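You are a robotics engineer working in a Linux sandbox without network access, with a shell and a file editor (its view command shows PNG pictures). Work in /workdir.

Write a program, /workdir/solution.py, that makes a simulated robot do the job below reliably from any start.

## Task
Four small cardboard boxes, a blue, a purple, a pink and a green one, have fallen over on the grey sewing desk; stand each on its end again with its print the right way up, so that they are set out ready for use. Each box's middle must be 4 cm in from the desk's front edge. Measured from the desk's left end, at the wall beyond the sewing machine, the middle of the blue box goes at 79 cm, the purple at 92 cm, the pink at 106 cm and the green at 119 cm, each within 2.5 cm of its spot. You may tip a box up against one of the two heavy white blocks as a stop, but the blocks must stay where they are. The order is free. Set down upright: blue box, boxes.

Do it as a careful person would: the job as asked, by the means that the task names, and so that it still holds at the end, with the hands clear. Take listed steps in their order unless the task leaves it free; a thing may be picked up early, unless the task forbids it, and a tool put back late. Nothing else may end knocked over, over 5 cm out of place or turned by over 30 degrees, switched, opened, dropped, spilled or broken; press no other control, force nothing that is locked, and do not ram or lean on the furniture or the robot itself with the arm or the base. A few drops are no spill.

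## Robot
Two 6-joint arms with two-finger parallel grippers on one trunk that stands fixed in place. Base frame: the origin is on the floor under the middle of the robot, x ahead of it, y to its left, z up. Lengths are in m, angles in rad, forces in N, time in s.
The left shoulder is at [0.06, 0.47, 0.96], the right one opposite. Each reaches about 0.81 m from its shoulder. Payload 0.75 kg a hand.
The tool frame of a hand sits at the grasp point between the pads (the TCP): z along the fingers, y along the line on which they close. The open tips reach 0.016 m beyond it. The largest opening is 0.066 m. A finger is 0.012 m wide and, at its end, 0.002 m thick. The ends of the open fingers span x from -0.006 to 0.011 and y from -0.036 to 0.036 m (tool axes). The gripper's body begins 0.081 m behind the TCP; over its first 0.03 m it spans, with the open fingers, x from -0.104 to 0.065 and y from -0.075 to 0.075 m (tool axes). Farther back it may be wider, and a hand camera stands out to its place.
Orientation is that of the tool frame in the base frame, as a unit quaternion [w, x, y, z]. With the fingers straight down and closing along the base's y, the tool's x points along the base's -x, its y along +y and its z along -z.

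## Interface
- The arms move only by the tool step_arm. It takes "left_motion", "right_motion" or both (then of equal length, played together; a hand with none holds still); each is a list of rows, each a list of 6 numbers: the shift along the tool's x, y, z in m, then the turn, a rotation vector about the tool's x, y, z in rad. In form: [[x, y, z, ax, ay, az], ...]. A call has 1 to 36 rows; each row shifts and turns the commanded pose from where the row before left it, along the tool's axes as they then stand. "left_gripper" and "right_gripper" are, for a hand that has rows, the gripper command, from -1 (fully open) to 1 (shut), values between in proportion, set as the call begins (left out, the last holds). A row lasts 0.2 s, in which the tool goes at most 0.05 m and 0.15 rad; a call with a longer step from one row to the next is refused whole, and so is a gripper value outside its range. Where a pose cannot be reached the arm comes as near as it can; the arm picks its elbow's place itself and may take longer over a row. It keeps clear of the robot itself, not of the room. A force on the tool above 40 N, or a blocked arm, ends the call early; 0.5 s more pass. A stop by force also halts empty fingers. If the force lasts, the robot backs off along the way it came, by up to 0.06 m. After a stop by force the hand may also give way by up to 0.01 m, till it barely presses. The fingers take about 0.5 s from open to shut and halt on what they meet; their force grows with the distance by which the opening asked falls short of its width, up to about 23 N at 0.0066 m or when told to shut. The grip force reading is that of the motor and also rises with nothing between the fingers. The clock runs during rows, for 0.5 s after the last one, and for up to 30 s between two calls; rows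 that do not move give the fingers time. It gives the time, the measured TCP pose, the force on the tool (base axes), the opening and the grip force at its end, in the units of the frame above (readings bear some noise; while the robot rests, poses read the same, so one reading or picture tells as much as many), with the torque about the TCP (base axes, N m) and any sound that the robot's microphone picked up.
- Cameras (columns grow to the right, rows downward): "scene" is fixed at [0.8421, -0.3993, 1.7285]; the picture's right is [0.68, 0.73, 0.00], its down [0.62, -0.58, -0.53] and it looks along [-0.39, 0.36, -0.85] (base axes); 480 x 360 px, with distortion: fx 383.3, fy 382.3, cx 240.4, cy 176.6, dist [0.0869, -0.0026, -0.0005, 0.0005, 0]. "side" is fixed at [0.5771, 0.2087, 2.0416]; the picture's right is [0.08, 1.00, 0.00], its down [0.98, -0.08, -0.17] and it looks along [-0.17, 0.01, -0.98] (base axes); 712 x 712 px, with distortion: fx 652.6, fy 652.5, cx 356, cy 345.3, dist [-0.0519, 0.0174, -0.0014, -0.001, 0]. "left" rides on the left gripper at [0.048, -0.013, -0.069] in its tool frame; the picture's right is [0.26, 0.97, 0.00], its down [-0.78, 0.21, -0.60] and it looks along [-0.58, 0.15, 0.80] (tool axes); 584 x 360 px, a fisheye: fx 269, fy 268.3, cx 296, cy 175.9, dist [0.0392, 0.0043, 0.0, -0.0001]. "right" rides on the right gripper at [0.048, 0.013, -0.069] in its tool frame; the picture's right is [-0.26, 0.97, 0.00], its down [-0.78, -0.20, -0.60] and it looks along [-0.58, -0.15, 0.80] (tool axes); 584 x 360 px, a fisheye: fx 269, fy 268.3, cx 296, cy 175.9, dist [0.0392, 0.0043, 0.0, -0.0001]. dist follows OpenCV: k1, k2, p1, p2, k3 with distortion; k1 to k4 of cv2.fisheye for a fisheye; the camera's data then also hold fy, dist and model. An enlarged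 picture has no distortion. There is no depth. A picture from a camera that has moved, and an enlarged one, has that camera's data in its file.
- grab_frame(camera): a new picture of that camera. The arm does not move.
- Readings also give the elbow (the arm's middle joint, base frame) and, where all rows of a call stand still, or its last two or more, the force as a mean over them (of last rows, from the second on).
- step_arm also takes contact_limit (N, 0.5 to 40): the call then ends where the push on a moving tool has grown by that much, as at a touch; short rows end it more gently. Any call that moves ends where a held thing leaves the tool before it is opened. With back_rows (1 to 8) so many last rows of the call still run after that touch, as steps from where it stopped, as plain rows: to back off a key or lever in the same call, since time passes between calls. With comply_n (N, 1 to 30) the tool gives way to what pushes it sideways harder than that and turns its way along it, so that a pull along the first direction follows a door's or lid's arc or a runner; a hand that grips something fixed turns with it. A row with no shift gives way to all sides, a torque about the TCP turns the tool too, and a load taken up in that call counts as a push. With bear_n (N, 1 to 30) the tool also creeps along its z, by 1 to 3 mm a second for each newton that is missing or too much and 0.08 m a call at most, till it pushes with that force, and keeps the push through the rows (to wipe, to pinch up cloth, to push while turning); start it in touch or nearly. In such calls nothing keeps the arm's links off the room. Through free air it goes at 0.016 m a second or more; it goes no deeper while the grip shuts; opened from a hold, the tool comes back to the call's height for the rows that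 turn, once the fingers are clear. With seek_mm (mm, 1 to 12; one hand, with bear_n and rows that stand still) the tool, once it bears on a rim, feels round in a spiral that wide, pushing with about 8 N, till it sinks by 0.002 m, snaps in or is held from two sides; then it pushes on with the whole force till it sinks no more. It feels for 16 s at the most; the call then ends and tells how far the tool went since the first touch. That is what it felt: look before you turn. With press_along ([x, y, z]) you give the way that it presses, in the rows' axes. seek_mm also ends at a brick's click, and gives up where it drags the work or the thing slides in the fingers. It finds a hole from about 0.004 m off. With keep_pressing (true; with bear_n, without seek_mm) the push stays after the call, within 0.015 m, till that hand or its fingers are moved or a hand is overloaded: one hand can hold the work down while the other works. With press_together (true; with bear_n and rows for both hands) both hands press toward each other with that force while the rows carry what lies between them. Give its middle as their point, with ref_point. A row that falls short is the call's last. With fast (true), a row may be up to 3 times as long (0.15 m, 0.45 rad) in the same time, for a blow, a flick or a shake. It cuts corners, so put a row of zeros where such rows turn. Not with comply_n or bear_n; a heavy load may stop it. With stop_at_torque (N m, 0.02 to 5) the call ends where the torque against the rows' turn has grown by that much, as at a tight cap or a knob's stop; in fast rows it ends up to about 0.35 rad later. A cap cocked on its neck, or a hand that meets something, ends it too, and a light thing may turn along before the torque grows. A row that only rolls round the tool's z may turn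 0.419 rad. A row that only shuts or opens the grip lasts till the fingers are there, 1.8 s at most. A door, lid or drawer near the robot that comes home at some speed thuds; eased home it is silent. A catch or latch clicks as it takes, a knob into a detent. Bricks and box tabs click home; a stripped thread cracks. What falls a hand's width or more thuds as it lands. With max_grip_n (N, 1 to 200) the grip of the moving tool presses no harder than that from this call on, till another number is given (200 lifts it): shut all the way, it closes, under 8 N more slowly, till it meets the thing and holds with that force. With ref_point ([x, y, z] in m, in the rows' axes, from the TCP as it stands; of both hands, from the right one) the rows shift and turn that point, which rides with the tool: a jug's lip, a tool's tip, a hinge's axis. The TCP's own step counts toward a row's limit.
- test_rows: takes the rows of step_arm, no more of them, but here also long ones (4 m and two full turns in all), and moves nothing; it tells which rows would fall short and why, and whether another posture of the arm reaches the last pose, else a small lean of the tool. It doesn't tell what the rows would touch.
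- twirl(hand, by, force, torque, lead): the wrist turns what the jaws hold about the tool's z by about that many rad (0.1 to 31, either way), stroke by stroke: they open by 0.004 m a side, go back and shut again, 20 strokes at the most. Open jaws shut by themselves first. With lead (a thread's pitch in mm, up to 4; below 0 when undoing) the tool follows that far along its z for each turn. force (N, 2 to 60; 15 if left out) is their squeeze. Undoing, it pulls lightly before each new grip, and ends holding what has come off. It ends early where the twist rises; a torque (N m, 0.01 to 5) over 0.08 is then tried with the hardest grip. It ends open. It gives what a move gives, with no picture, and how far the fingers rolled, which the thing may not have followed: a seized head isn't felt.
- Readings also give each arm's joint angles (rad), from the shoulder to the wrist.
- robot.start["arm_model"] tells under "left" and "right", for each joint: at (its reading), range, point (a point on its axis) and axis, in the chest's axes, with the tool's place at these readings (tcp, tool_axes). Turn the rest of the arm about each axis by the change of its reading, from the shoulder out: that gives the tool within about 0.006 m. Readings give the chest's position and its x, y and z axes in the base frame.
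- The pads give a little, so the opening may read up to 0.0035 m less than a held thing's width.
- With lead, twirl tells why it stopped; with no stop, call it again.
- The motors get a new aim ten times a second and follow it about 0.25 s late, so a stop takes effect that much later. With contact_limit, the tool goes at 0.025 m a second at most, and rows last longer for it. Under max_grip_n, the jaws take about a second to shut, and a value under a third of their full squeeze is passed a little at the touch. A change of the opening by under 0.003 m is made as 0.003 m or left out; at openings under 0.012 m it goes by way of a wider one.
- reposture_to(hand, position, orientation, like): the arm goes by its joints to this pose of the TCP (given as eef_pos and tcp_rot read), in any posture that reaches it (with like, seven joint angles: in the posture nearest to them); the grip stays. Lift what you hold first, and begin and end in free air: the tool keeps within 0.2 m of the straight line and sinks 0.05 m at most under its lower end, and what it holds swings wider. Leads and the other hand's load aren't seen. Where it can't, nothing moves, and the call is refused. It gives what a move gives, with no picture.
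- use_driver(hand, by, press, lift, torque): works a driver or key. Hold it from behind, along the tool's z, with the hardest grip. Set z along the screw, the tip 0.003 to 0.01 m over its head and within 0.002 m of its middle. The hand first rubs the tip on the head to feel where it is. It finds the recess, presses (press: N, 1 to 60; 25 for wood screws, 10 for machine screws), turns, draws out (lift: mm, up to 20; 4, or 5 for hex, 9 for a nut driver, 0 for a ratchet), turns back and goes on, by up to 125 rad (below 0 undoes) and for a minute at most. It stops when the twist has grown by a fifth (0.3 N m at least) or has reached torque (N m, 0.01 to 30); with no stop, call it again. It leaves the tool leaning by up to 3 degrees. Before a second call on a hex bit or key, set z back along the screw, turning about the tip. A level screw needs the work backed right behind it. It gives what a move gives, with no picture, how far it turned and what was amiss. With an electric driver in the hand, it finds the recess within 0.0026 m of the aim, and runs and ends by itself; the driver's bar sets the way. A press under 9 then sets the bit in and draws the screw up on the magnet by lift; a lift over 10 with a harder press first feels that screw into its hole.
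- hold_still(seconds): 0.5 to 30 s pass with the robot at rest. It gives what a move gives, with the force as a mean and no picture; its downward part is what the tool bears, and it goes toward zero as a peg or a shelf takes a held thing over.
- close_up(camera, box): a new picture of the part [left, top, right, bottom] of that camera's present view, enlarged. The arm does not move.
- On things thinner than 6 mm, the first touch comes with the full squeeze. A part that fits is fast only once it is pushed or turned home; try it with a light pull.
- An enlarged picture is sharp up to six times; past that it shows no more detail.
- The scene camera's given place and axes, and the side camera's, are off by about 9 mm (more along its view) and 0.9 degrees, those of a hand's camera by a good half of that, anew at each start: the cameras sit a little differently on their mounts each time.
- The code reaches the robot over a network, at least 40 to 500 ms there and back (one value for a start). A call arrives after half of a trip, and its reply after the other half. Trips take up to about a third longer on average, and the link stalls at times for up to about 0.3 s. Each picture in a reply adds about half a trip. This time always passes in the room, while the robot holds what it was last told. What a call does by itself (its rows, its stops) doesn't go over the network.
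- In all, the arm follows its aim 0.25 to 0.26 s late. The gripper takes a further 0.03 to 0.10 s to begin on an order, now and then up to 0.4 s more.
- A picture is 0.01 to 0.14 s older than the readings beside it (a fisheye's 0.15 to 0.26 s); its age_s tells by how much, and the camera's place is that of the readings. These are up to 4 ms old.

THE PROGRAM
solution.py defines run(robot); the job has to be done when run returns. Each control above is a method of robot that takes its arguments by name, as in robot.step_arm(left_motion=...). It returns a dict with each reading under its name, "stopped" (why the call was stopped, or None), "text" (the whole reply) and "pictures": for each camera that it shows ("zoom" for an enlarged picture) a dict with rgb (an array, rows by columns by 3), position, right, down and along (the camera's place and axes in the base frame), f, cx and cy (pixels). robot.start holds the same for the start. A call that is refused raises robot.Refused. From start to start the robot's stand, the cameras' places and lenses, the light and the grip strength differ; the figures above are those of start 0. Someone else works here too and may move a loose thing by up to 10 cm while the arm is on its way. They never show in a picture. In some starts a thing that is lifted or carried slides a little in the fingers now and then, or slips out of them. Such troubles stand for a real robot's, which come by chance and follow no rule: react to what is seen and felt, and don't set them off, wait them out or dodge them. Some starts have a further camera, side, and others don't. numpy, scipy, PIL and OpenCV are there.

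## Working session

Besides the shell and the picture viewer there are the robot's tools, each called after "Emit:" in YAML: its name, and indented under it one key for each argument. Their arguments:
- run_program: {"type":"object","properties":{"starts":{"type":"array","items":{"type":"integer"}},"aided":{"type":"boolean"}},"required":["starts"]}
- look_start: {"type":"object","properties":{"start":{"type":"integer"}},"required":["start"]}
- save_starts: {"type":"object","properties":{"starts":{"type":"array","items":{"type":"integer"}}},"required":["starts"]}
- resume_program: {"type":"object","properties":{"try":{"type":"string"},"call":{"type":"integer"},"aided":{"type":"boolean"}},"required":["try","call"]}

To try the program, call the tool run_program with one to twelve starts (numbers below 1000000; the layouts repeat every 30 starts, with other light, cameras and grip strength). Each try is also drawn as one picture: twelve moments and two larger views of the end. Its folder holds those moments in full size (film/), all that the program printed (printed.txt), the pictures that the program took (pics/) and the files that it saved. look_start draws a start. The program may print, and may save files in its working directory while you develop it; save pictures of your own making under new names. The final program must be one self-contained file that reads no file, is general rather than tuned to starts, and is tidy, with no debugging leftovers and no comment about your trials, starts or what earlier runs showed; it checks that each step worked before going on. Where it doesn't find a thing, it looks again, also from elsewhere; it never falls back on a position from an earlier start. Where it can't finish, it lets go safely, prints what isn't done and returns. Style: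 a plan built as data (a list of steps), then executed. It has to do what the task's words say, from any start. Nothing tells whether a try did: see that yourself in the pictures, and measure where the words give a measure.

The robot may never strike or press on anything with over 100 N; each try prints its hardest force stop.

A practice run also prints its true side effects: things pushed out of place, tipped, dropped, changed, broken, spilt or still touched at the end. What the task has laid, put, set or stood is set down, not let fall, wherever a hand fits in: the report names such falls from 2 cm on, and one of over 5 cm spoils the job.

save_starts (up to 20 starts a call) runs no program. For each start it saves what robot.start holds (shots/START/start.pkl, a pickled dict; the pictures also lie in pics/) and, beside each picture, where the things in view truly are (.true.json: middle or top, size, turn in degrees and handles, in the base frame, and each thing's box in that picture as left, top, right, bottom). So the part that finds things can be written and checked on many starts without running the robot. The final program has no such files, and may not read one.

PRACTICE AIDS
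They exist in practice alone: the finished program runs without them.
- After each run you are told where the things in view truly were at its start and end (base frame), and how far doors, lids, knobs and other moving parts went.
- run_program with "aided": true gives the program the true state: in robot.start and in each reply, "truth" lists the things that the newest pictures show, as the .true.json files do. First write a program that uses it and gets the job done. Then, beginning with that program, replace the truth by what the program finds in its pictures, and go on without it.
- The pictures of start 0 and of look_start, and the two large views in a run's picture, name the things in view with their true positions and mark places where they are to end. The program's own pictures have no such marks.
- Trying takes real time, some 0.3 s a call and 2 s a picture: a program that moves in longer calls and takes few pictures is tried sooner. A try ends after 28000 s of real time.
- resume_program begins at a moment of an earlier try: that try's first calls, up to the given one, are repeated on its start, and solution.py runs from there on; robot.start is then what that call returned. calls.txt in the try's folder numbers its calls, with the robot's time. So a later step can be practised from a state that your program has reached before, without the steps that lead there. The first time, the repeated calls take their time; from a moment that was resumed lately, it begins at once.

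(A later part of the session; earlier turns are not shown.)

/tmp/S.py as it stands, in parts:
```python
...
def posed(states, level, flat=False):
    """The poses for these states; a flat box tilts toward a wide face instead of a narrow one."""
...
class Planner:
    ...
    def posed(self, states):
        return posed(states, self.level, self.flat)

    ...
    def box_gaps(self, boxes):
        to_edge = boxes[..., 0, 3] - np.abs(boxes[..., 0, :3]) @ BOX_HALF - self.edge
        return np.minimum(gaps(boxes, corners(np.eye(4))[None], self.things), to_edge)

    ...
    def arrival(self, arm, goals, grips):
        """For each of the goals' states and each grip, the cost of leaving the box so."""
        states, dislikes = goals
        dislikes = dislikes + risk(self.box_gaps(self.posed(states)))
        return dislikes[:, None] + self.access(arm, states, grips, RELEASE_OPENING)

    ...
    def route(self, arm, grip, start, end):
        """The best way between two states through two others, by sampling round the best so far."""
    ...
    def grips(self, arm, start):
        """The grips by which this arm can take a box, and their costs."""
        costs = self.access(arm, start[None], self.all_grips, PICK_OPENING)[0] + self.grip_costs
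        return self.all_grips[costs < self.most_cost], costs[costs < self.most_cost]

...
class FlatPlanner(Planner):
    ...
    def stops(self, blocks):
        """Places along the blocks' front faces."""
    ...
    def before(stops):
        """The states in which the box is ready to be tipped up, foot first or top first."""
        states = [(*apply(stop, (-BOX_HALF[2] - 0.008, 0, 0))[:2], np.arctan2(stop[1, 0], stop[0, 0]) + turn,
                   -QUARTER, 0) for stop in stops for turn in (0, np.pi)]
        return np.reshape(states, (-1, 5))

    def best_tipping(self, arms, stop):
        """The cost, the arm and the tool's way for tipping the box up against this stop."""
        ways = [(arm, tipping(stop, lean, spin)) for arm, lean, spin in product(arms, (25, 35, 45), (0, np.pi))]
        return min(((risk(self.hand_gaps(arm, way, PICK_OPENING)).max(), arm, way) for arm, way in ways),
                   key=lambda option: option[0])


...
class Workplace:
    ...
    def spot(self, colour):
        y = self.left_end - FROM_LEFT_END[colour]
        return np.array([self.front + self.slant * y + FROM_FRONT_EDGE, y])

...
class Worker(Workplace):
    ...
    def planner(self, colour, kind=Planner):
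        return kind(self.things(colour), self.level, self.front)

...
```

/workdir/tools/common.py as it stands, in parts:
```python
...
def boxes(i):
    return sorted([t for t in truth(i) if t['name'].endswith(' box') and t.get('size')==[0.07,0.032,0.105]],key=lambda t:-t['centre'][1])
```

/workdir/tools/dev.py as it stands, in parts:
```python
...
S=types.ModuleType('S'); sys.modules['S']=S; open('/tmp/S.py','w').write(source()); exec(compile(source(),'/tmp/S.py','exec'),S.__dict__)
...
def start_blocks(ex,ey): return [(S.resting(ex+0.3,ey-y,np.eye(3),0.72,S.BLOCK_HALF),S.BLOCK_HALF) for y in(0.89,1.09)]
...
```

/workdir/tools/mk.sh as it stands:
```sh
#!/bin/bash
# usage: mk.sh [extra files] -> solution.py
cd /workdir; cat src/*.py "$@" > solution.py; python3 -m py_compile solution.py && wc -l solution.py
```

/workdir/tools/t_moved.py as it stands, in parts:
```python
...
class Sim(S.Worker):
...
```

```bash
cd /workdir && cat src/c_view.py src/c_zfit.py
```

```text
# ---------------------------------------------------------------- pictures

def sample(image, pixels):
    return ndimage.map_coordinates(image, [pixels[..., 1], pixels[..., 0]], order=1, mode="nearest")


def lattice(low, high, step):
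    """A grid of (column, row) pixels."""
    return np.dstack(np.meshgrid(*(np.arange(a, b, step, float) for a, b in zip(low, high))))


def blurred(image, sigma):
    return cv2.GaussianBlur(np.float32(image), (0, 0), sigma)


class View:
    """A picture with its lens and its camera's pose: as given, as believed and as last fitted."""

    def __init__(self, picture, source=None):
        axes = np.column_stack([picture[key] for key in ("right", "down", "along")])
        self.given = frame(picture["position"], Rotation.from_matrix(axes).as_matrix())
        self.source = source
        self.place()
        self.focal = np.array([picture["f"], picture.get("fy", picture["f"])])
        self.centre = np.array([picture["cx"], picture["cy"]])
        self.fisheye = picture.get("model") == "fisheye"
        self.bend = np.array(picture.get("dist", (0, 0))[:2])
        rgb = blurred(picture["rgb"], 0.7) + 4
        self.size = np.array(rgb.shape[1::-1])
        self.rgb = rgb / self.colour_cast(rgb)
        self.light, self.pale = self.rgb.mean(axis=2), self.rgb.min(axis=2)
        red, green, blue = np.moveaxis(self.rgb, 2, 0) / (self.light + 8)
        self.chroma = (2 * red - green - blue) / 3 + 1j * (green - blue) / np.sqrt(3)
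        self.hidden = np.zeros(self.light.shape, np.float32)
        self.tints = {}

    def place(self):
        """Take the pose that the camera's calibration now gives."""
        source = self.source
        self.pose = self.believed = source.camera_pose(self, source.offsets) if source else self.given

    @staticmethod
    def colour_cast(rgb):
        """The commonest colour, which is the grey of the desk and the robot."""
        logs = np.log(rgb[::4, ::4].reshape(-1, 3))
        logs = logs[logs.mean(axis=1) > np.log(35)]
        logs -= logs.mean(axis=1, keepdims=True)
        grey = np.zeros(3)
        for spread in (0.2, 0.1, 0.06):
            weights = np.exp(-np.sum((logs - grey) ** 2, axis=1) / spread ** 2) + 1e-9
            grey = weights @ logs / weights.sum()
        return np.float32(np.exp(grey))

    @property
    def eye(self):
        return self.pose[:3, 3]

    def tint(self, colour):
        """For each pixel, how much of a box's colour it has, from 0 to about 1."""
        if colour not in self.tints:
            hue, strength = INKS[colour]
            chroma = self.chroma * np.exp(-1j * np.radians(hue))
            stray = np.maximum(np.abs(chroma.imag) - 0.015 - 0.06 * chroma.real, 0)
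            share = (chroma.real - 2.2 * stray) / strength
            too_strong = np.clip(4 * (chroma.real / strength - 1.3), 0, 1)
            self.tints[colour] = np.float32(np.clip(share, 0, 1) * (1 - too_strong))
        return self.tints[colour]

    def stretch(self, radius):
        return 1 + self.bend[0] * radius ** 2 + self.bend[1] * radius ** 4

    def project(self, points, pose=None):
        local = apply(inverse(self.pose if pose is None else pose), points)
        side = np.linalg.norm(local[..., :2], axis=-1) + 1e-12
        if self.fisheye:
            radius = np.arctan2(side, local[..., 2])
        else:
            radius = side / np.maximum(local[..., 2], 1e-3)
        scale = radius * self.stretch(radius) / side
        return self.centre + self.focal * local[..., :2] * scale[..., None]

    def rays(self, pixels):
        flat = (pixels - self.centre) / self.focal
        bent = radius = np.linalg.norm(flat, axis=-1, keepdims=True) + 1e-12
        for _ in range(4):
            radius = bent / self.stretch(radius)
        angle = radius if self.fisheye else np.arctan(radius)
        local = np.concatenate([flat / bent * np.sin(angle), np.cos(angle)], axis=-1)
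        return local @ self.pose[:3, :3].T

    def on_level(self, pixels, level):
        """The points at the given height that these pixels show."""
        rays = self.rays(pixels)
        return self.eye + rays * (level - self.eye[2]) / np.minimum(rays[..., 2:], -1e-6)

    def shows(self, pixels):
        inside = ((pixels > 2) & (pixels < self.size - 3)).all(axis=-1)
        return inside & (sample(self.hidden, pixels) < 0.5)

    def hide(self, points, pose=None):
        """Leave out the part of the picture that these points span."""
        hull = cv2.convexHull(np.int32(np.clip(self.project(points, pose), -9999, 9999)))
        cv2.fillConvexPoly(self.hidden, hull, 1)
        cv2.polylines(self.hidden, [hull], True, 1, 7)

    def pixel_size(self, point):
        return np.linalg.norm(point - self.eye) / self.focal[0]

    def cover(self, rays, bodies):
        """The distance along each ray to the nearest of these (pose, half size) bodies."""
        distances = [cast(self.eye, rays, pose, half)[0] for pose, half in bodies]
        return np.min(distances + [np.full(rays.shape[:-1], np.inf)], axis=0)

    def draw(self, pixels, colour, box, others=()):
        """At these pixels: where the box would be seen, coloured, and hidden by others."""
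        rays = self.rays(pixels)
        distance, point, axis = cast(self.eye, rays, box)
        cover = self.cover(rays, others)
        seen = distance < cover
        return seen, seen * ink_at(colour, point, axis), cover < distance

# ---------------------------------------------------------------- fitting boxes to pictures

@dataclass
class Borders:
    """Points of a box's outline, with their normals and the pixels found for them in a view."""
    view: View
    colour: str
    points: np.ndarray
    normals: np.ndarray
    found: np.ndarray
    expected: int

    def misses(self, camera, box):
        pixels = self.view.project(apply(box, self.points), camera)
        return np.sum(self.normals * (pixels - self.found), axis=1)

    def share_met(self, box):
        near = 1.2 + 0.0005 / self.view.pixel_size(box[:3, 3])
        return np.sum(np.abs(self.misses(self.view.pose, box)) < near) / max(self.expected, 25)


def bodies_of(boxes, but=None):
    return [(box, BOX_HALF) for colour, box in boxes.items() if colour != but]


def find_borders(view, colour, box, others, reach):
    """Pair the box's outline with colour borders in the picture, up to reach pixels away."""
    points, directions, printed = outline(colour)
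    world = apply(box, points)
    pixels = view.project(world)
    along = unit(view.project(apply(box, points + 1e-4 * directions)) - pixels + 1e-9)
    normals = along[:, ::-1] * (1, -1)
    sides = view.draw(np.array([pixels - normals, pixels + normals]), colour, box, others)[1]
    normals *= (sides[1] - sides[0])[:, None]
    away = np.linalg.norm(world - view.eye, axis=1)
    clear = view.cover(unit(world - view.eye), [(box, BOX_HALF * 0.998), *others]) > away
    keep = (sides[0] != sides[1]) & clear & view.shows(pixels)
    points, normals, pixels = points[keep], normals[keep], pixels[keep]
    steps = np.arange(-reach - 1.0, reach + 1.1, 0.5)
    across = pixels[:, None] + steps[:, None] * normals[:, None]
    tint, pale = sample(view.tint(colour), across), sample(view.pale, across)
    darkening = (pale[:, :-4] - pale[:, 4:]) / (pale.max(axis=1, keepdims=True) + 10)
    tinted = np.clip(5 * ndimage.maximum_filter1d(tint, 7, axis=1)[:, 4:], 0, 1)
    rise = np.where(printed[keep, None], darkening * tinted, tint[:, 4:] - tint[:, :-4])
    steps = steps[2:-2]
    best = np.argmax(rise * np.exp(-0.5 * (steps / reach) ** 2), axis=1)
    peak = rise[np.arange(len(best)), best]
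    weights = np.maximum(rise - 0.6 * peak[:, None], 0) * (np.abs(steps - steps[best, None]) < 1.6)
    found = pixels + normals * (weights @ steps / (weights.sum(axis=1) + 1e-9))[:, None]
    good = (peak > 0.09) & view.shows(found)
    return Borders(view, colour, points[good], normals[good], found[good], len(good))


class Fit:
    """A few unknowns, adjusted till the boxes' outlines fall on their borders in the pictures.

    spreads lists the unknowns' likely sizes, as arrays; scene takes the unknowns in that form
    and gives a camera pose for each view and a pose for each box.
    """

    def __init__(self, scene, *spreads):
        self.scene, self.spreads = scene, [np.array(spread, float) for spread in spreads]
        self.cuts = np.cumsum([spread.size for spread in self.spreads])
        self.numbers = np.zeros(self.cuts[-1])

    def unknowns(self, step=0):
        return [part.reshape(spread.shape) * spread for part, spread in
                zip(np.split(self.numbers + step, self.cuts[:-1]), self.spreads)]

    def result(self):
        """Give the views their fitted poses, and return the boxes."""
        cameras, boxes = self.scene(*self.unknowns())
        for view, camera in cameras.items():
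            view.pose = camera
        return boxes

    def improve(self, borders, scale):
        """One Gauss-Newton step, which heeds misses of more than scale pixels less and less."""
        def misses(step):
            cameras, boxes = self.scene(*self.unknowns(step))
            return np.concatenate([border.misses(cameras[border.view], boxes[border.colour])
                                   for border in borders])

        each = np.eye(len(self.numbers))
        miss = misses(0)
        slopes = np.column_stack([(misses(1e-3 * one) - miss) * 1e3 for one in each])
        step = np.zeros(len(each))
        for width in np.maximum(scale / np.array([1, 2, 4, 4]), 0.7):
            weights = 1 / (1 + ((miss + slopes @ step) / width) ** 2) / (1.5 + scale / 2) ** 2
            step = -np.linalg.solve(slopes.T @ (slopes * weights[:, None]) + each,
                                    slopes.T @ (miss * weights) + self.numbers)
        self.numbers = self.numbers + step

    def align(self, views, reaches, fixed=()):
        """Find borders and improve by turns, within fewer pixels each time; give the boxes."""
        for reach in reaches:
            boxes = self.result()
            self.improve([find_borders(view, colour, box, bodies_of(boxes, colour) + list(fixed), reach)
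                          for view in views for colour, box in boxes.items()], reach)
        return self.result()


def aim_roughly(view, boxes, limit):
    """The camera turned by up to limit (rad) so that the boxes' colours fall where they are seen."""
    pixels = lattice((0, 0), view.size, 4)
    tilts, rolls = (np.linspace(-most, most, 2 * int(most * radius / 7) + 3)
                    for most, radius in ((limit, view.focal[0]), (limit / 2, 150)))
    turns = np.array([(a, b, c) for a in tilts for b in tilts for c in rolls])
    turns = Rotation.from_rotvec(turns @ view.pose[:3, :3].T).as_matrix()
    scores = np.zeros(len(turns))
    for colour, box in boxes.items():
        ink = view.draw(pixels, colour, box, bodies_of(boxes, colour))[1]
        weights = (blurred(ink, 0.7) - 0.8 * blurred(ink, 3)).ravel()
        chosen = np.flatnonzero(np.abs(weights) > 0.04)
        stride = len(chosen) // 300 + 1
        chosen = chosen[::stride]
        moved = view.project(view.eye + view.rays(pixels.reshape(-1, 2)[chosen]) @ turns)
        tint = np.pad(blurred(view.tint(colour) * (1 - view.hidden), 2.5), 1)
        spots = np.int32(np.clip(moved + 1.5, 0, view.size + 1))
        scores += stride * tint[spots[..., 1], spots[..., 0]] @ weights[chosen]
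    return frame(view.eye, turns[np.argmax(scores)] @ view.pose[:3, :3])


def register(view, boxes, limit):
    """Fit a camera's pose to known boxes; give the borders of those that are met well."""
    camera = aim_roughly(view, boxes, limit)
    fit = Fit(lambda change: ({view: nudged(camera, *change)}, boxes), [[0.025] * 3, [0.06] * 3])
    fit.align([view], (14, 10, 7, 5, 3, 2))
    borders = [find_borders(view, colour, box, bodies_of(boxes, colour), 2)
               for colour, box in boxes.items()]
    return [border for border in borders if border.share_met(boxes[border.colour]) > 0.6]


def slid(box, x, y, angle):
    return nudged(box, (x, y, 0), (0, 0, angle))


def refine(views, colour, box, others):
    """Fit a resting box's place and heading, letting each camera be a little off."""
    def scene(change, wobbles):
        return ({view: nudged(view.believed, *wobble) for view, wobble in zip(views, wobbles)},
                {colour: slid(box, *change)})
    fit = Fit(scene, [0.015, 0.015, 0.25], [view.source.wobble for view in views])
    return fit.align(views, (8, 6, 4, 3, 2), others)[colour]


def overlap(view, colour, box, others, step=0.001):
    """How well the box's colour matches the picture, up to 1, and how much of it is in view."""
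    ends, scale = view.project(corners(box)), view.pixel_size(box[:3, 3])
    low, high = np.clip([ends.min(axis=0) - 0.01 / scale, ends.max(axis=0) + 0.01 / scale], -200, 900)
    pixels = lattice(low, high + 1, max(step / scale, 1))
    seen, ink, covered = view.draw(pixels, colour, box, others)
    shown = view.shows(pixels)
    ink, tint = (blurred(image * shown, 1) for image in (ink, sample(view.tint(colour), pixels)))
    match = np.sum(ink * tint) / np.sqrt(np.sum(ink ** 2) * np.sum(tint ** 2) + 100)
    return match, np.sum(seen & shown) / (np.sum(seen | covered) + 1)


def barcode_darkness(view, box, others):
    """How much darker the label is at the barcode than at the same place near the other end."""
    side = np.sign((view.eye - box[:3, 3]) @ box[:3, 0])
    foot = on_narrow_face(lattice(BARCODE[:2], BARCODE[2:], 1).reshape(-1, 2), side)
    points = apply(box, [foot, foot * (1, 1, -1)])
    rays, pixels = unit(points - view.eye), view.project(points)
    open_to_view = view.cover(rays, others) > np.linalg.norm(points - view.eye, axis=-1)
    if not (open_to_view & view.shows(pixels)).all() or abs(rays[0, 0] @ box[:3, 0]) < 0.3:
        return 0.0
    at_foot, at_top = sample(view.light, pixels).mean(axis=1)
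    return np.clip(np.log(at_top / at_foot), -0.2, 0.2)


def judge(views, colour, box, others):
    """How well the pictures bear out a box in this pose, from 0 to about 1."""
    total, weight = 0.0, 0.05
    for view in views:
        match, share = overlap(view, colour, box, others)
        met = find_borders(view, colour, box, others, 3).share_met(box)
        total += share * ((match + met) / 2 + 0.25 * barcode_darkness(view, box, others))
        weight += share
    return total / weight


def area_points(level):
    grid = lattice(*WORK_AREA, 0.002)
    return np.dstack([grid, np.full(grid.shape[:2], level)])


def blobs(view, signal, level, count):
    """The points over the work area where a signal in the picture is densest."""
    points = area_points(level)
    pixels = view.project(points)
    density = blurred(sample(signal, pixels) * view.shows(pixels), 12)
    peaks = (density == ndimage.maximum_filter(density, 41)) & (density > 0.01)
    return points[peaks][np.argsort(-density[peaks])[:count]]


def match_turns(view, signal, spot, level, lie, period, half, paint):
    """Headings and places near the spot at which a painted cuboid matches a signal best."""
    step, middle = 0.00125 / view.pixel_size(spot), view.project(spot)
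    pixels = middle + step * lattice((-112, -112), (112, 112), 1)
    image = cv2.pyrDown(np.float32(sample(signal, pixels) * view.shows(pixels)))
    rays, found = view.rays(pixels[48:-48, 48:-48]), []
    for heading in np.arange(0, period - 0.01, np.pi / 12):
        pose = resting(*spot[:2], spun(heading, lie), level, half)
        distance, point, axis = cast(view.eye, rays, pose, half)
        template = cv2.pyrDown(np.float32(np.isfinite(distance) * paint(point, axis)))
        _, best, _, place = cv2.minMaxLoc(cv2.matchTemplate(image, template, cv2.TM_CCORR))
        pixel = view.project(pose[:3, 3]) + step * (2 * np.array(place) - 48)
        pose[:3, 3] = view.on_level(pixel, pose[2, 3])
        found.append((best / np.sqrt(np.sum(template ** 2) + 1), pose))
    return [here for here, before, after in zip(found, found[-1:] + found, found[1:] + found)
            if here[0] >= max(before[0], after[0])]


def end_for_end(box):
    """The same block of space with the print's top and foot exchanged."""
    return box @ frame(turn=(np.pi, 0, 0) if lie_of(box) == "on its side" else (0, np.pi, 0))


def best_of(views, colour, guesses, others, trust=0.0):
    """The score and pose of the best of these guesses, each refined and also tried end for end."""
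    results = [(0.0, None)]
    for guess in guesses if views else []:
        for box, doubt in ((guess, 0.0), (end_for_end(guess), trust)):
            box = refine(views, colour, box, others)
            results.append((judge(views, colour, box, others) - doubt, box))
    return max(results, key=lambda result: result[0])


def guesses_near(view, colour, spot, level):
    """Scores and poses of the box near this spot, in whatever way it rests, the best first."""
    view.pose = view.believed
    found = [guess for lie, period in LIES.values() for guess in match_turns(
        view, view.tint(colour), spot, level, lie, period, BOX_HALF, partial(ink_at, colour))]
    return sorted(found, key=lambda guess: -guess[0])


def likely_spots(views, colour, level):
    """Places in the work area that look like this box, the likeliest first."""
    found = [guesses_near(view, colour, spot, level)[0] for view in views
             for spot in blobs(view, view.tint(colour), level + 0.04, 6)]
    spots = []
    for _, box in sorted(found, key=lambda guess: -guess[0]):
        if all(np.linalg.norm(box[:3, 3] - spot) > 0.04 for spot in spots):
            spots.append(box[:3, 3])
    return spots


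def search(views, colour, spot, level, others):
    guesses = [box for view in views for _, box in guesses_near(view, colour, spot, level)[:4]]
    return best_of(views, colour, guesses, others)


def slipped(grip, x, z, angle):
    return nudged(grip, (x, 0, z), (0, angle, 0))


def likeliest_grip(views, colour, tool, grip):
    """Of all the ways in which a held box may have slipped, the one that matches best."""
    samples = []
    for view in views:
        pixels = lattice((0, 0), view.size, view.size.max() / 60)
        pixels, view.pose = pixels[view.shows(pixels)], view.believed
        samples.append((view.eye, view.rays(pixels), sample(view.tint(colour), pixels)))

    def match(grip):
        total = 0.0
        for eye, rays, tint in samples:
            distance, point, axis = cast(eye, rays, tool @ inverse(grip))
            ink = np.isfinite(distance) * ink_at(colour, point, axis)
            total += ink @ tint / np.sqrt(ink.sum() * (tint @ tint) + 100)
        return total

    for count, scale in ((3, 1), (1, 0.5), (1, 0.25)):
        slips = (np.array(list(np.ndindex(*[2 * count + 1] * 3))) - count) * (0.01, 0.01, 0.3) * scale
        grip = max((slipped(grip, *slip) for slip in slips), key=match)
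    return grip


def fit_held(hand_view, room_views, colour, grip, others):
    """The score, the grip (the tool's pose in the box's frame) and the pose of a held box."""
    views, mount = [hand_view, *room_views], hand_view.source.mount
    tool = hand_view.believed @ inverse(mount)

    def scene(start, slip, hand_error, wobble):
        hand = nudged(tool, *hand_error)
        cameras = {view: view.believed for view in room_views}
        cameras[hand_view] = nudged(hand @ mount, *wobble)
        return cameras, {colour: hand @ inverse(slipped(start, *slip))}

    def fitted(start):
        fit = Fit(partial(scene, start), [0.004, 0.004, 0.04], [[0.003] * 3, [0.012] * 3],
                  [[0.0015] * 3, [0.01] * 3])
        box = fit.align(views, (20, 14, 10, 6, 4, 3), others)[colour]
        score = min(judge(some, colour, box, others) for some in (views, [hand_view]))
        return score, slipped(start, *fit.unknowns()[0]), box

    result = fitted(grip)
    if result[0] < 0.85:
        result = max(result, fitted(likeliest_grip(views, colour, tool, grip)), key=lambda result: result[0])
    return result
```

```bash
cd /workdir && cat src/d_hand.py src/g_desk.py; cat tools/helpers.py tools/x_flat.py tools/x_slip.py tools/rec.py tools/trace.py tools/brief.py; cat /tmp/a.py
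```

```text
# ---------------------------------------------------------------- the hand's shape

FINGERTIP = 0.016
# The rail, the camera, the bracket and the wrist: lowest and highest corner in the tool frame.
HAND_BODY = np.array([[(-0.025, -0.077, -0.098), (0.025, 0.077, -0.074)],
                      [(0.030, -0.028, -0.100), (0.065, 0.028, -0.066)],
                      [(-0.118, -0.027, -0.137), (-0.025, 0.027, -0.097)],
                      [(-0.037, -0.037, -0.240), (0.037, 0.037, -0.098)]])


def finger(opening, side, backs):
    """Corners of a tapering finger in the tool frame, four at each distance from its tip."""
    return np.array([(x, side * (opening / 2 + y), FINGERTIP - back) for back in backs
                     for x in (-0.004 - 0.36 * back, 0.006 + 0.2 * back)
                     for y in (0.1 * back, min(0.0018 + 0.45 * back, 0.034))])


@lru_cache(maxsize=None)
def hand_parts(opening):
    """The hand as convex parts of eight corners each; a finger's pieces count at mean thickness."""
    cuts = (0, 0.014, 0.028, 0.042, 0.056, 0.09)
    fingers = [finger(opening - 0.006, side, backs) for side in (-1, 1) for backs in zip(cuts, cuts[1:])]
    return np.array(fingers + [corners(frame((low + high) / 2), (high - low) / 2 + 0.003)
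                               for low, high in HAND_BODY])


def fit_mount(view, mount, opening):
    """Shift the camera's mount till the fingers' outline lies on their dark shape in the picture.

    Gives the camera's pose in the tool frame and how sharply the outline is met, up to 1.
    """
    points, normals = [], []
    for side in (-1, 1):
        ends = finger(opening, side, (0, 0.04))
        local = apply(inverse(mount), ends)
        hull = cv2.convexHull(np.float32(local[:, :2] / local[:, 2:]), returnPoints=False).ravel()
        for a, b in zip(hull, np.roll(hull, -1)):
            if min(a, b) < 4:
                count = 14 if max(a, b) >= 4 else 8 if abs(a - b) > 1 else 2
                line = np.linspace(ends[a], ends[b], 2 * count + 1)
                pixels = view.project(line, mount)
                points.extend(line[1::2])
                normals.extend(unit(pixels[2::2] - pixels[:-2:2])[:, ::-1] * (1, -1))
    light, shift = np.log(view.light + 5), np.zeros(3)
    for step, count, width in ((0.002, 6, 4), (0.0007, 3, 2), (0.0002, 3, 1)):
        shifts = shift + step * (np.array(list(np.ndindex(*[2 * count + 1] * 3))) - count)
        pixels, across = view.project(points - shifts[:, None], mount), width * np.array(normals)
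        rise = sample(light, pixels + across) - sample(light, pixels - across)
        scores = np.tanh(4 * rise).mean(axis=1)
        shift = shifts[np.argmax(scores)]
    return nudged(mount, shift), scores.max()

# ---------------------------------------------------------------- the desk and the blocks

# The desk's grey gives way to the floor's red in front and to the wall's green on the left.
FLOOR_HUE, WALL_HUE = 20, 170
DESK_BEVEL = 0.007


def desk_border(view, hue, middle, outward, reach, length):
    """The straight line within reach of middle beyond which the picture has more of a hue.

    Gives how clear it is, how far outward it lies, and its slant.
    """
    out, along = np.arange(-reach, reach, 0.001), np.arange(-length, length, 0.003)
    signal = np.clip((view.chroma * np.exp(-1j * np.radians(hue))).real, -0.1, 0.1)
    steps = np.arange(-25, 26)
    fade = np.exp(-np.abs(steps) / 10) / 8.7
    lines = []
    for slant in np.linspace(-0.05, 0.05, 11):
        pixels = view.project(middle + np.multiply.outer(out[:, None] + slant * along, outward)
                              + np.multiply.outer(along, np.cross(outward, UP)))
        shown = ndimage.minimum_filter1d(view.shows(pixels), len(steps), axis=0)
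        rise = ndimage.correlate1d(sample(signal, pixels), fade * np.sign(steps), axis=0)
        rise = np.sum(rise * shown, axis=1) / (shown.sum(axis=1) + len(along) / 4)
        lines.append((rise.max(), out[np.argmax(rise)] + DESK_BEVEL, slant))
    return max(lines)


def whiteness(view, level, boxes):
    """How much paler each pixel is than its surroundings, leaving out the boxes."""
    rays = view.rays(lattice((0, 0), view.size, 2))
    boxed = np.isfinite(view.cover(rays, [(box, BOX_HALF + 0.004) for box in boxes.values()]))
    free = 1 - cv2.resize(np.float32(boxed), tuple(view.size))
    pale, sigma = np.log(view.pale), 0.03 / view.pixel_size(np.append(WORK_AREA.mean(axis=0), level))
    around = blurred(pale * free, sigma) / (blurred(free, sigma) + 1e-3)
    return free * np.minimum(np.tanh(3 * (pale - around)), 1.5 - 10 * np.abs(view.chroma)).clip(-1)


def find_blocks(views, level, boxes, places):
    """The two white blocks, as far as these views show them near any of these places."""
    found, blocks = [], []
    for view in views:
        white = whiteness(view, level, boxes)
        for spot in blobs(view, white.clip(0), level + 0.05, 8):
            if np.linalg.norm(places - spot, axis=1).min() < 0.17:
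                found += match_turns(view, white, spot, level, np.eye(3), np.pi, BLOCK_HALF, lambda *_: 1)
    for score, block in sorted(found, key=lambda guess: -guess[0]):
        if score > 10 and all(np.linalg.norm(block[:3, 3] - other[:3, 3]) > 0.08 for other in blocks):
            blocks.append(block)
    return blocks[:2]

# ---- dev helpers: rearrange the boxes
def put(w,c,x,y,heading,tilt):
    P=w.planner(c); start=state_of(w.boxes[c])
    w.move=P.best_move({a:P.grips(a,start) for a in w.arms},start,(np.array([(x,y,np.radians(heading),np.radians(tilt),0)]),np.zeros(1)))
    if not w.move: print('cannot put',c); return False
    for s in MOVE_STEPS[1:]: getattr(w,s)(c)
    return True
def knock(w,c,way):
    """push a box over onto a wide face, toward way*y"""
    box=w.boxes[c]; n=box[:3,1]*np.sign(box[1,1]*way); arm=w.arms[0 if box[1,3]>0 else 1]
    top=box[:3,3]+UP*(half_height(box)+0.002); axes=hand_axes(10,0)
    arm.set_fingers(0.004); w.travel(arm,frame(top-n*0.032+0.05*UP,axes)); arm.settle(frame(top-n*0.032,axes),step=0.008)
    arm.move(frame(top-n*0.017,axes),frame(top+n*0.0+0.012*UP,axes),frame(top+n*0.03+0.012*UP,axes),step=0.004,learn=0); arm.move(nudged(arm.aim,0.08*UP)); arm.set_fingers(0.066)
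def prepare(r):
    w=Worker(r)
    for s in PREPARATION: getattr(w,s)()
    return w

# ---- dev: knock a box flat, then do the job
def _real_run(r):
    w=prepare(r); rng=np.random.default_rng(int(abs(w.left_end)*1e7))
    c,way=(('blue',1),('green',-1))[int(rng.integers(2))]
    if put(w,c,w.front+rng.uniform(0.11,0.14),w.boxes[c][1,3]+0.03*way,rng.uniform(-15,15),-90):
        w.survey(); knock(w,c,way); w.survey()
    for step,args in make_plan()[len(PREPARATION):]:
        if not execute(w,step,args): break
    w.finish()

# ---- dev: loosen the grip once per box somewhere in the carry
_carry=Worker.carry; _play=Arm.play; _S={'armed':None,'done':set(),'rng':None}
def carry(w,c):
    if _S['rng'] is None: _S['rng']=np.random.default_rng(int(abs(w.left_end)*1e7))
    if c not in _S['done']: _S['done'].add(c); _S['armed']=int(_S['rng'].integers(4,30))
    try: return _carry(w,c)
    finally: _S['armed']=None
def play(a,rows,**o):
    n=_S['armed']
    if n is None or o: return _play(a,rows,**o)
    if n>=len(rows)-1: _S['armed']=max(n-len(rows),1); return _play(a,rows)
    _S['armed']=None; _play(a,rows[:n]); rng=_S['rng']; wide=rng.choice([0.0355,0.0355,0.042]); g=a.side+'_gripper'
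    k=min(int(rng.integers(1,4)),len(rows)-n-1)
    _play(a,rows[n:n+k] or [[0.]*6],**{g:1-2*wide/WIDEST}); a.robot.note('INDUCED at row',n,wide)
    _play(a,rows[n+k:],**{g:1.0},max_grip_n=GRIP_FORCE)
Worker.carry=carry; Arm.play=play

# ---- dev recorder
import pickle as _pk, time as _time, traceback as _tb
class Rec:
    def __init__(s, robot):
        s._r=robot; s.start=robot.start; s.Refused=robot.Refused; s.log=[]; s.tag=''; s.notes=open('notes.txt','w'); s.truth=robot.start.get('truth')
    def note(s,*a):
        with np.printoptions(precision=3,suppress=True,linewidth=200): print(f'[{len(s.log)}]',*a,file=s.notes,flush=True)
    def __getattr__(s,name):
        f=getattr(s._r,name)
        def call(**k):
            rep=f(**k); s.log.append((s.tag,name,k,rep)); s.truth=rep.get('truth',s.truth); return rep
        return call
    def save(s): _pk.dump((s.start,s.log),open('log.pkl','wb'))
def desk_of(truth):
    d=[t for t in truth if t['name']=='desk front'][0]['top']; return d[0]-0.13,d[1]+0.81
def start_boxes(ex,ey):
    L=LIES['on its side'][0]
    return {c:resting(ex+x,ey-y,spun(np.radians(a),L),0.72) for c,x,y,a in(('blue',0.197,0.864,2),('purple',0.2,0.92,0),('pink',0.2,1.06,0),('green',0.199,1.12,0))}
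def start_blocks(ex,ey): return [(resting(ex+0.3,ey-y,np.eye(3),0.72,BLOCK_HALF),BLOCK_HALF) for y in(0.89,1.09)]
def zoom_at(r,cam,p,half):
    v=View(r.start['pictures'][cam]); u=v.project(np.array(p,float)); h=half/v.pixel_size(np.array(p))
    return r.close_up(camera=cam,box=[int(max(0,u[0]-h)),int(max(0,u[1]-h)),int(min(v.size[0],u[0]+h)),int(min(v.size[1],u[1]+h))])

# ---- dev tracing
_real_run=run
def _true_box(r,colour,near=None):
    c=[t for t in (r.truth or []) if t.get('size')==[0.07,0.032,0.105] and 'centre' in t]
    if near is None or not c: return ''
    t=min(c,key=lambda t:np.linalg.norm(np.array(t['centre'])-near[:3,3]))
    return f"err {np.round((near[:3,3]-t['centre'])*1000,1)} yaw {t['yaw']} tilt {t['tilt']}"
def run(robot):
    r=Rec(robot); G=globals(); W=[]
    def wrap(owner,name,after):
        f=getattr(owner,name) if owner else G[name]
        def g(*a,**k):
            if owner is Worker and name not in('confirm','check_hold'): r.tag=name+' '+' '.join(x for x in a if isinstance(x,str)); W[:]=[a[0]]
            t0=_time.process_time()
            try: out=f(*a,**k)
            except (Trouble,Stuck) as e: r.note('TROUBLE in',name,e); raise
            txt=after(out,*a,**k)
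            if txt is not None: r.note(name,txt,f'cpu {_time.process_time()-t0:.1f}')
            return out
        setattr(owner,name,g) if owner else G.__setitem__(name,g)
    st=lambda b:f'{lie_of(b)} {np.round(b[:2,3],3)} {np.degrees(state_of(b)[2]):.0f}' if b is not None else None
    boxes=lambda o,w,*a,**k:''.join(f'\n      {c} {st(b)} {_true_box(r,c,b)}' for c,b in w.boxes.items())
    wrap(Worker,'survey',boxes); wrap(Worker,'calibrate',lambda o,w:f'level {w.level:.4f} cams {[c.name for c in w.cameras]} '+' '.join(str(np.degrees(a.offsets).round(1)) for a in w.arms)+boxes(o,w))
    wrap(None,'find_blocks',lambda o,*a:[b[:2,3] for b in o])
    wrap(Worker,'measure_front_edge',lambda o,w:f'{w.front:.4f} {w.slant:.3f}'); wrap(Worker,'measure_left_end',lambda o,w:f'{w.left_end:.4f}')
    wrap(Worker,'confirm',lambda o,w,c:f'{c} {_true_box(r,c,w.boxes[c])}')
    for n in _TRACED:
        if hasattr(Worker,n): wrap(Worker,n,lambda o,*a,**k:'')
    wrap(None,'register',lambda o,v,*a:f'{getattr(v.source,"side",None) or v.source.name} {[b.colour for b in o]}')
    wrap(None,'search',lambda o,v,c,spot,*a:f'{c} at {spot} {o[0]:.2f} {st(o[1])}')
    wrap(None,'best_of',lambda o,v,c,g,*a,**k:f'{c} {o[0]:.2f} {r.tag}' if len(g)==1 else None)
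    wrap(None,'desk_border',lambda o,*a:np.array(o))
    def gs(o,v,rv,c,g,*a):
        d=difference(o[1],g); a=v.source; e=difference(o[2],a.pose@inverse(o[1]))
        return f'{c} {o[0]:.2f} moved {np.round(d[0]*1000,1)} {np.degrees(d[1][1]):.1f} open {a.opening} F {a.reply[a.side+"_grasp_force"]} {_true_box(r,c,o[2])} mine {np.degrees(np.arccos(o[2][2,2])):.0f} hand {np.round(e[0]*1000,1)} low {(o[2][2,3]-half_height(o[2])-W[0].level)*1000:.0f}'
    wrap(None,'fit_held',gs); wrap(None,'likeliest_grip',lambda o,*a:'')
    def bm(m,p,*a,**k):
        if not m: return 'None'
        T=p.posed(m.route)@m.grip; lean=lambda t:np.degrees(np.arccos(-t[2,2]))*np.sign(-t[2,0])
        return f'{m.cost:.2f} {m.arm.side} lean {lean(T[0]):.0f}->{lean(T[-1]):.0f}/{(BOX_HALF-abs(m.grip[:3,3]))[0]*1000:.0f} to {m.route[-1].round(3).tolist()} lift {m.route[:,4].max():.3f}'
    wrap(Planner,'best_move',bm)
    _ov=overlap
    def co(w,c,f=Worker.confirm_others):
        seen=[]; G['overlap']=lambda *a:(seen.append(_ov(*a)),seen[-1])[1]
        try: f(w,c)
        finally: G['overlap']=_ov; r.note('others',' '.join(f'{m:.2f}/{s:.1f}' for m,s in seen))
    Worker.confirm_others=co
    wrap(Arm,'move',lambda m,a,*p,**k:f'{a.side} {a.aim[:3,3]} miss {np.round(m[0]*1000,1)} {np.round(np.degrees(m[1]),1)} F {a.reply[a.side+"_ft_force"]}' if _MOVES else None)
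    try: _real_run(r)
    except Exception: print(_tb.format_exc()[-700:]); r.note(_tb.format_exc())
    if W: r.note('final',*[f'{c} {lie_of(b)} {_true_box(r,c,b)[:0]}' for c,b in W[0].boxes.items()],'|',[(t['centre'],t['tilt']) for t in (r.truth or []) if t.get('size')==[0.07,0.032,0.105]])
    r.note('end; cpu',_time.process_time()); r.save()
_MOVES=True
_TRACED=('reach_for','grip','carry','set_down','release','let_go','stand','choose_move','find_boxes','choose_slide','slide','tip_up')
import sys,re,glob,numpy as np
n=int(sys.argv[1]); only=sys.argv[2:]
num=lambda s:np.array([float(x) for x in re.findall(r'-?\d+\.?\d*',s)])
def lay(L):
    e=[float(l.split()[2]) for l in L if 'measure_front_edge' in l and 'TROUBLE' not in l] or [0.29]; w=[float(l.split()[2]) for l in L if 'measure_left_end' in l and 'TROUBLE' not in l] or [1.0]
    return min((0.34,0.29),key=lambda v:abs(v-e[0])),min((1.04,0.99),key=lambda v:abs(v-w[0]))
for d in sorted(glob.glob(f'/workdir/runs/{n:03d}_start*'),key=lambda d:int(d.split('start')[1])):
    s=int(d.split('start')[1])
    if only and str(s) not in only: continue
    L=open(d+'/notes.txt').read().split('\n'); ex,ey=lay(L); out=[]; err=None; head=''; plans=''; borders=[]
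    for i,l in enumerate(L):
        w=l.split()
        if len(w)<2: continue
        if w[1]=='calibrate':
            err=np.mean([num(re.search(r'err \[(.*?)\]',x).group(1)) for x in L[i+1:i+5] if 'err' in x] or [[np.nan]*3],axis=0); head+=f'map {err.round(0)} lv {(float(w[3])-0.72)*1000:.0f} '
        if w[1]=='measure_front_edge': head+=f'edge {(float(w[2])-ex)*1000:.0f} '
        if w[1]=='measure_left_end': head+=f'end {(float(w[2])-ey)*1000:.0f} '+str(np.round((np.array(borders[-4:])[:,1]+0.97+borders[-5][1]-ey)*1000-err[1]).astype(int))+f' {min(b[0] for b in borders[-5:]):.3f} '
        if w[1]=='best_move': plans+=' '+(w[2]+w[3][0]+w[5] if len(w)>5 and w[2]!='None' else 'None')
        if w[1]=='fit_held':
            m=num(re.search(r'moved (.*?) open',l).group(1))
            if float(w[3])<0.75 or np.abs(m[:3]).max()>4 or abs(m[3])>5: out.append(l)
        if w[1]=='desk_border': borders.append(num(l.split('desk_border')[1])[:2])
        if w[1]=='final':
            P=[num(x) for x in re.findall(r'\(\[(.*?)\)',l)]; G=[(ex+0.04,ey-y) for y in(0.79,0.92,1.06,1.19)]
            head+='off '+' '.join((lambda p:f'{np.linalg.norm(p[:2]-g)*1000:.0f}'+('' if p[3]<3 else f'(tilt {p[3]:.0f})'))(min(P,key=lambda p:np.linalg.norm(p[:2]-g))) for g in G if P)+' '
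        if w[1]=='best_of' and float(w[3])<(0.66 if 'reach' in l else 0.78): out.append(l)
        if w[1]=='register' and l.count("'")<5: out.append(l)
        if 'TROUBLE' in l or 'Error' in l: out.append(l)
    print(s,head,'|',plans)
    for l in out[:int(14 if not only else 99)]: print('     ',re.sub(r' cpu.*','',l)[:150])
import sys; sys.path.insert(0,'tools')
from t_moved import *
rng=np.random.default_rng(0)
for k in range(12):
    ex,ey=[(0.34,1.04),(0.29,1.04),(0.29,0.99)][k%3]; c=S.ORDER[k%4]
    w=Sim(); w.front,w.slant,w.left_end=ex,0,ey; w.blocks=[b for b,_ in start_blocks(ex,ey)]
    w.boxes={c:S.posed(np.array([*w.spot(c),np.pi/2,0,0]),0.72) for c in S.ORDER}
    while True:
        s=np.array([ex+rng.uniform(0.04,0.18),w.spot(c)[1]+rng.uniform(-.06,.06),rng.uniform(-3,3),-np.pi/2,0]); b=S.posed(s,0.72,True)
        if w.planner(c).box_gaps(b)>0.003: break
    w.boxes[c]=b; assert S.lie_of(b)=='flat' and b[2,1]>0.9 and np.allclose(S.state_of(b,True),s)
    try:
        t=time.time(); w.choose_slide(c); m=w.move; w.boxes[c]=S.posed(m.route[-1],0.72,True); stop=w.stop_for(c); cost,arm,tools=w.planner(c,S.FlatPlanner).best_tipping(w.arms,stop)
        up=abs(np.sin(m.route[-1][2]/2))<0.5
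        w.boxes[c]=S.posed(np.array([*S.apply(stop,(-0.017,0,0))[:2],np.pi/2,0 if up else np.pi,0]),0.72); w.choose_move(c)
        print(k,c,s[:3],f'slide {m.cost:.1f} {m.arm.side}',m.route[-1][:3],f'tip {cost:.1f} {arm.side} move {w.move.cost:.1f} {time.time()-t:.0f}s')
    except S.Stuck as e: print(k,c,s[:3],e)
```

```bash
cd /workdir && cat tools/t_moved.py && tools/mk.sh tools/rec.py && OMP_NUM_THREADS=1 timeout 550 python3 /tmp/a.py
```

```text
import sys; sys.path.insert(0,'/workdir/tools')
from dev import *
import io,contextlib
st=pickle.load(open('/workdir/shots/0/start.pkl','rb'))
W=S.Worker(Fake(st))
class Sim(S.Worker):
    def __init__(s): s.__dict__.update(W.__dict__); s.log=[]
    def survey(s):
        if s.pending and len(s.log)>=s.pending[0]: s.disturb()
    def disturb(s):
        c=s.pending[1]; s.pending=None; rng=s.rng
        for _ in range(300):
            a=rng.uniform(0,2*np.pi); d=rng.uniform(0.03,0.1); turn=rng.uniform(-TURN,TURN)
            if c in s.boxes:
                b=S.slid(s.boxes[c],d*np.cos(a),d*np.sin(a),turn)
                if s.planner(c).box_gaps(b)>GAP: s.boxes[c]=b; s.what=f'{c}@{len(s.log)} {S.lie_of(b)[:4]} x{b[0,3]-s.front:.3f} y{b[1,3]-s.left_end+1.04:.3f} h{np.degrees(S.state_of(b)[2]):.0f}'; return
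            else:
                b=S.slid(s.blocks[c],d*np.cos(a),d*np.sin(a),turn)
                if S.gaps(b,S.corners(np.eye(4),S.BLOCK_HALF)[None],S.bodies_of(s.boxes)+[(s.blocks[1-c],S.BLOCK_HALF)])>GAP: s.blocks[c]=b; s.what=f'block{c}@{len(s.log)} x{b[0,3]-s.front:.3f} y{b[1,3]-s.left_end+1.04:.3f}'; return
    def reach_for(s,c): pass
    grip=carry=set_down=reach_for
    def release(s,c):
        s.boxes[c]=S.posed(s.move.route[-1],s.level); s.log.append((c,s.move.cost,s.is_placed(c,0.01)))
    def park(s): pass
import os; TURN=float(os.environ.get('TURN',0.6)); GAP=0.012
def case(k):
    rng=np.random.default_rng(k); ex,ey=[(0.34,1.04),(0.29,1.04),(0.29,0.99)][k%3]
    w=Sim(); w.rng=rng; w.front,w.slant,w.left_end=ex,0,ey; w.boxes=start_boxes(ex,ey); w.blocks=[b for b,_ in start_blocks(ex,ey)]
    who=int(rng.integers(5)); w.pending=(int(rng.integers(who+1)),S.ORDER[who]) if who<4 else (int(rng.integers(3)),int(rng.integers(2)))
    w.what='-'; w.survey(); t=time.time()
    with contextlib.redirect_stdout(io.StringIO()):
        for step,args in S.make_plan()[len(S.PREPARATION):]: S.execute(w,step,args)
    ok=all(w.is_placed(c,0.01) for c in S.ORDER); top=max([c for _,c,_ in w.log]+[0])
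    return k,ok,top,len(w.log),f'{k} {"ok " if ok else "FAIL"} L{k%3} {w.what} | '+' '.join(f'{c[:2]}{cost:.1f}{"" if p else "*"}' for c,cost,p in w.log)+f' {time.time()-t:.0f}s'
if __name__=='__main__':
    import multiprocessing as mp
    ks=range(int(sys.argv[1]),int(sys.argv[2])) if len(sys.argv)==3 else [int(x) for x in sys.argv[1].split(',')]
    with mp.Pool(2) as p: R=p.map(case,ks,1)
    for k,ok,top,n,txt in R:
        if not ok or top>4 or n>5 or len(sys.argv)==2: print(txt[:170])
    print('ok',sum(r[1] for r in R),'of',len(R),'costly',sum(r[2]>4 for r in R),'staged',sum(r[3]>4 for r in R))
1632 solution.py
0 blue [ 0.469  0.222 -2.754] the blue box lies flat and cannot be brought to a block
1 purple [0.415 0.148 0.262] slide 1.2 left [0.499 0.15  0.   ] tip 0.2 left move 2.1 5s
2 green [ 0.461 -0.162 -2.984] the green box lies flat and cannot be brought to a block
3 pink [ 0.5   -0.076  1.378] there is no way to move the pink box
4 blue [0.355 0.294 0.249] the blue box lies flat and cannot be brought to a block
5 purple [ 0.372  0.061 -2.83 ] slide 1.4 left [0.499 0.1   0.   ] tip 0.2 left move 2.1 7s
6 green [ 0.466 -0.164  2.983] the green box lies flat and cannot be brought to a block
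7 pink [0.467 0.002 0.903] slide 1.7 right [ 0.499 -0.05   0.   ] tip 0.2 right move 2.2 6s
8 blue [ 0.426  0.187 -2.189] the blue box lies flat and cannot be brought to a block
9 purple [ 0.481  0.123 -1.139] slide 1.2 left [0.549 0.15  0.   ] tip 0.2 left move 2.2 6s
10 green [ 0.398 -0.103  2.604] the green box lies flat and cannot be brought to a block
11 pink [ 0.38  -0.061 -1.069] slide 1.3 right [ 0.499 -0.1    0.   ] tip 0.2 right move 2.1 6s
```

```bash
cd /workdir && cat > /tmp/b.py <<'E'
import sys; sys.path.insert(0,'tools')
from t_moved import *
np.set_printoptions(precision=3,suppress=True,linewidth=200)
ex,ey=0.34,1.04
for c,s in (('blue',[0.469,0.222,-2.754]),('purple',[0.469,0.12,-2.754]),('blue',[0.469,0.222,0.2])):
    w=Sim(); w.front,w.slant,w.left_end=ex,0,ey; w.blocks=[b for b,_ in start_blocks(ex,ey)]
    w.boxes={c:S.posed(np.array([*w.spot(c),np.pi/2,0,0]),0.72) for c in S.ORDER}
    s=np.array([*s,-np.pi/2,0]); w.boxes[c]=S.posed(s,0.72,True)
    P=w.planner(c,S.FlatPlanner); stops=P.stops(w.blocks)
    print(c,[round(P.best_tipping(w.arms,st)[0],2) for st in stops])
    for a in w.arms:
        g,cs=P.grips(a,s); print(a.side,len(g),cs.min(initial=99))
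        if len(g):
            A=P.arrival(a,(P.before(stops),np.zeros(12)),g); print(A.min(axis=1))
            e,k=np.unravel_index(np.argmin(A+cs),A.shape); print(P.route(a,g[k],s,P.before(stops)[e]).cost)
    print(P.box_gaps(P.posed(P.before(stops))))
E
OMP_NUM_THREADS=1 python3 /tmp/b.py
```

```text
blue [np.float64(112.17), np.float64(112.17), np.float64(61.0), np.float64(61.0), np.float64(112.17), np.float64(112.17)]
left 48 0.014358851686078195
[0.398 0.416 0.388 0.388 0.371 0.371   inf   inf   inf   inf   inf   inf]
0.750451799061733
right 0 99.0
[0.008 0.008 0.008 0.008 0.008 0.008 0.008 0.008 0.008 0.008 0.008 0.008]
purple [np.float64(0.17), np.float64(0.17), np.float64(0.49), np.float64(61.0), np.float64(112.17), np.float64(112.17)]
left 42 0.02735206963937434
[0.416 0.398 0.388 0.388 0.371 0.371   inf   inf   inf   inf   inf   inf]
1.5593854813275723
right 0 99.0
[0.008 0.008 0.008 0.008 0.008 0.008 0.008 0.008 0.008 0.008 0.008 0.008]
blue [np.float64(112.17), np.float64(112.17), np.float64(61.0), np.float64(61.0), np.float64(112.17), np.float64(112.17)]
left 50 0.01659891282500312
[0.398 0.398 0.388 0.412 0.371 0.385   inf   inf   inf   inf   inf   inf]
0.7674312876458285
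right 0 99.0
[0.008 0.008 0.008 0.008 0.008 0.008 0.008 0.008 0.008 0.008 0.008 0.008]
```

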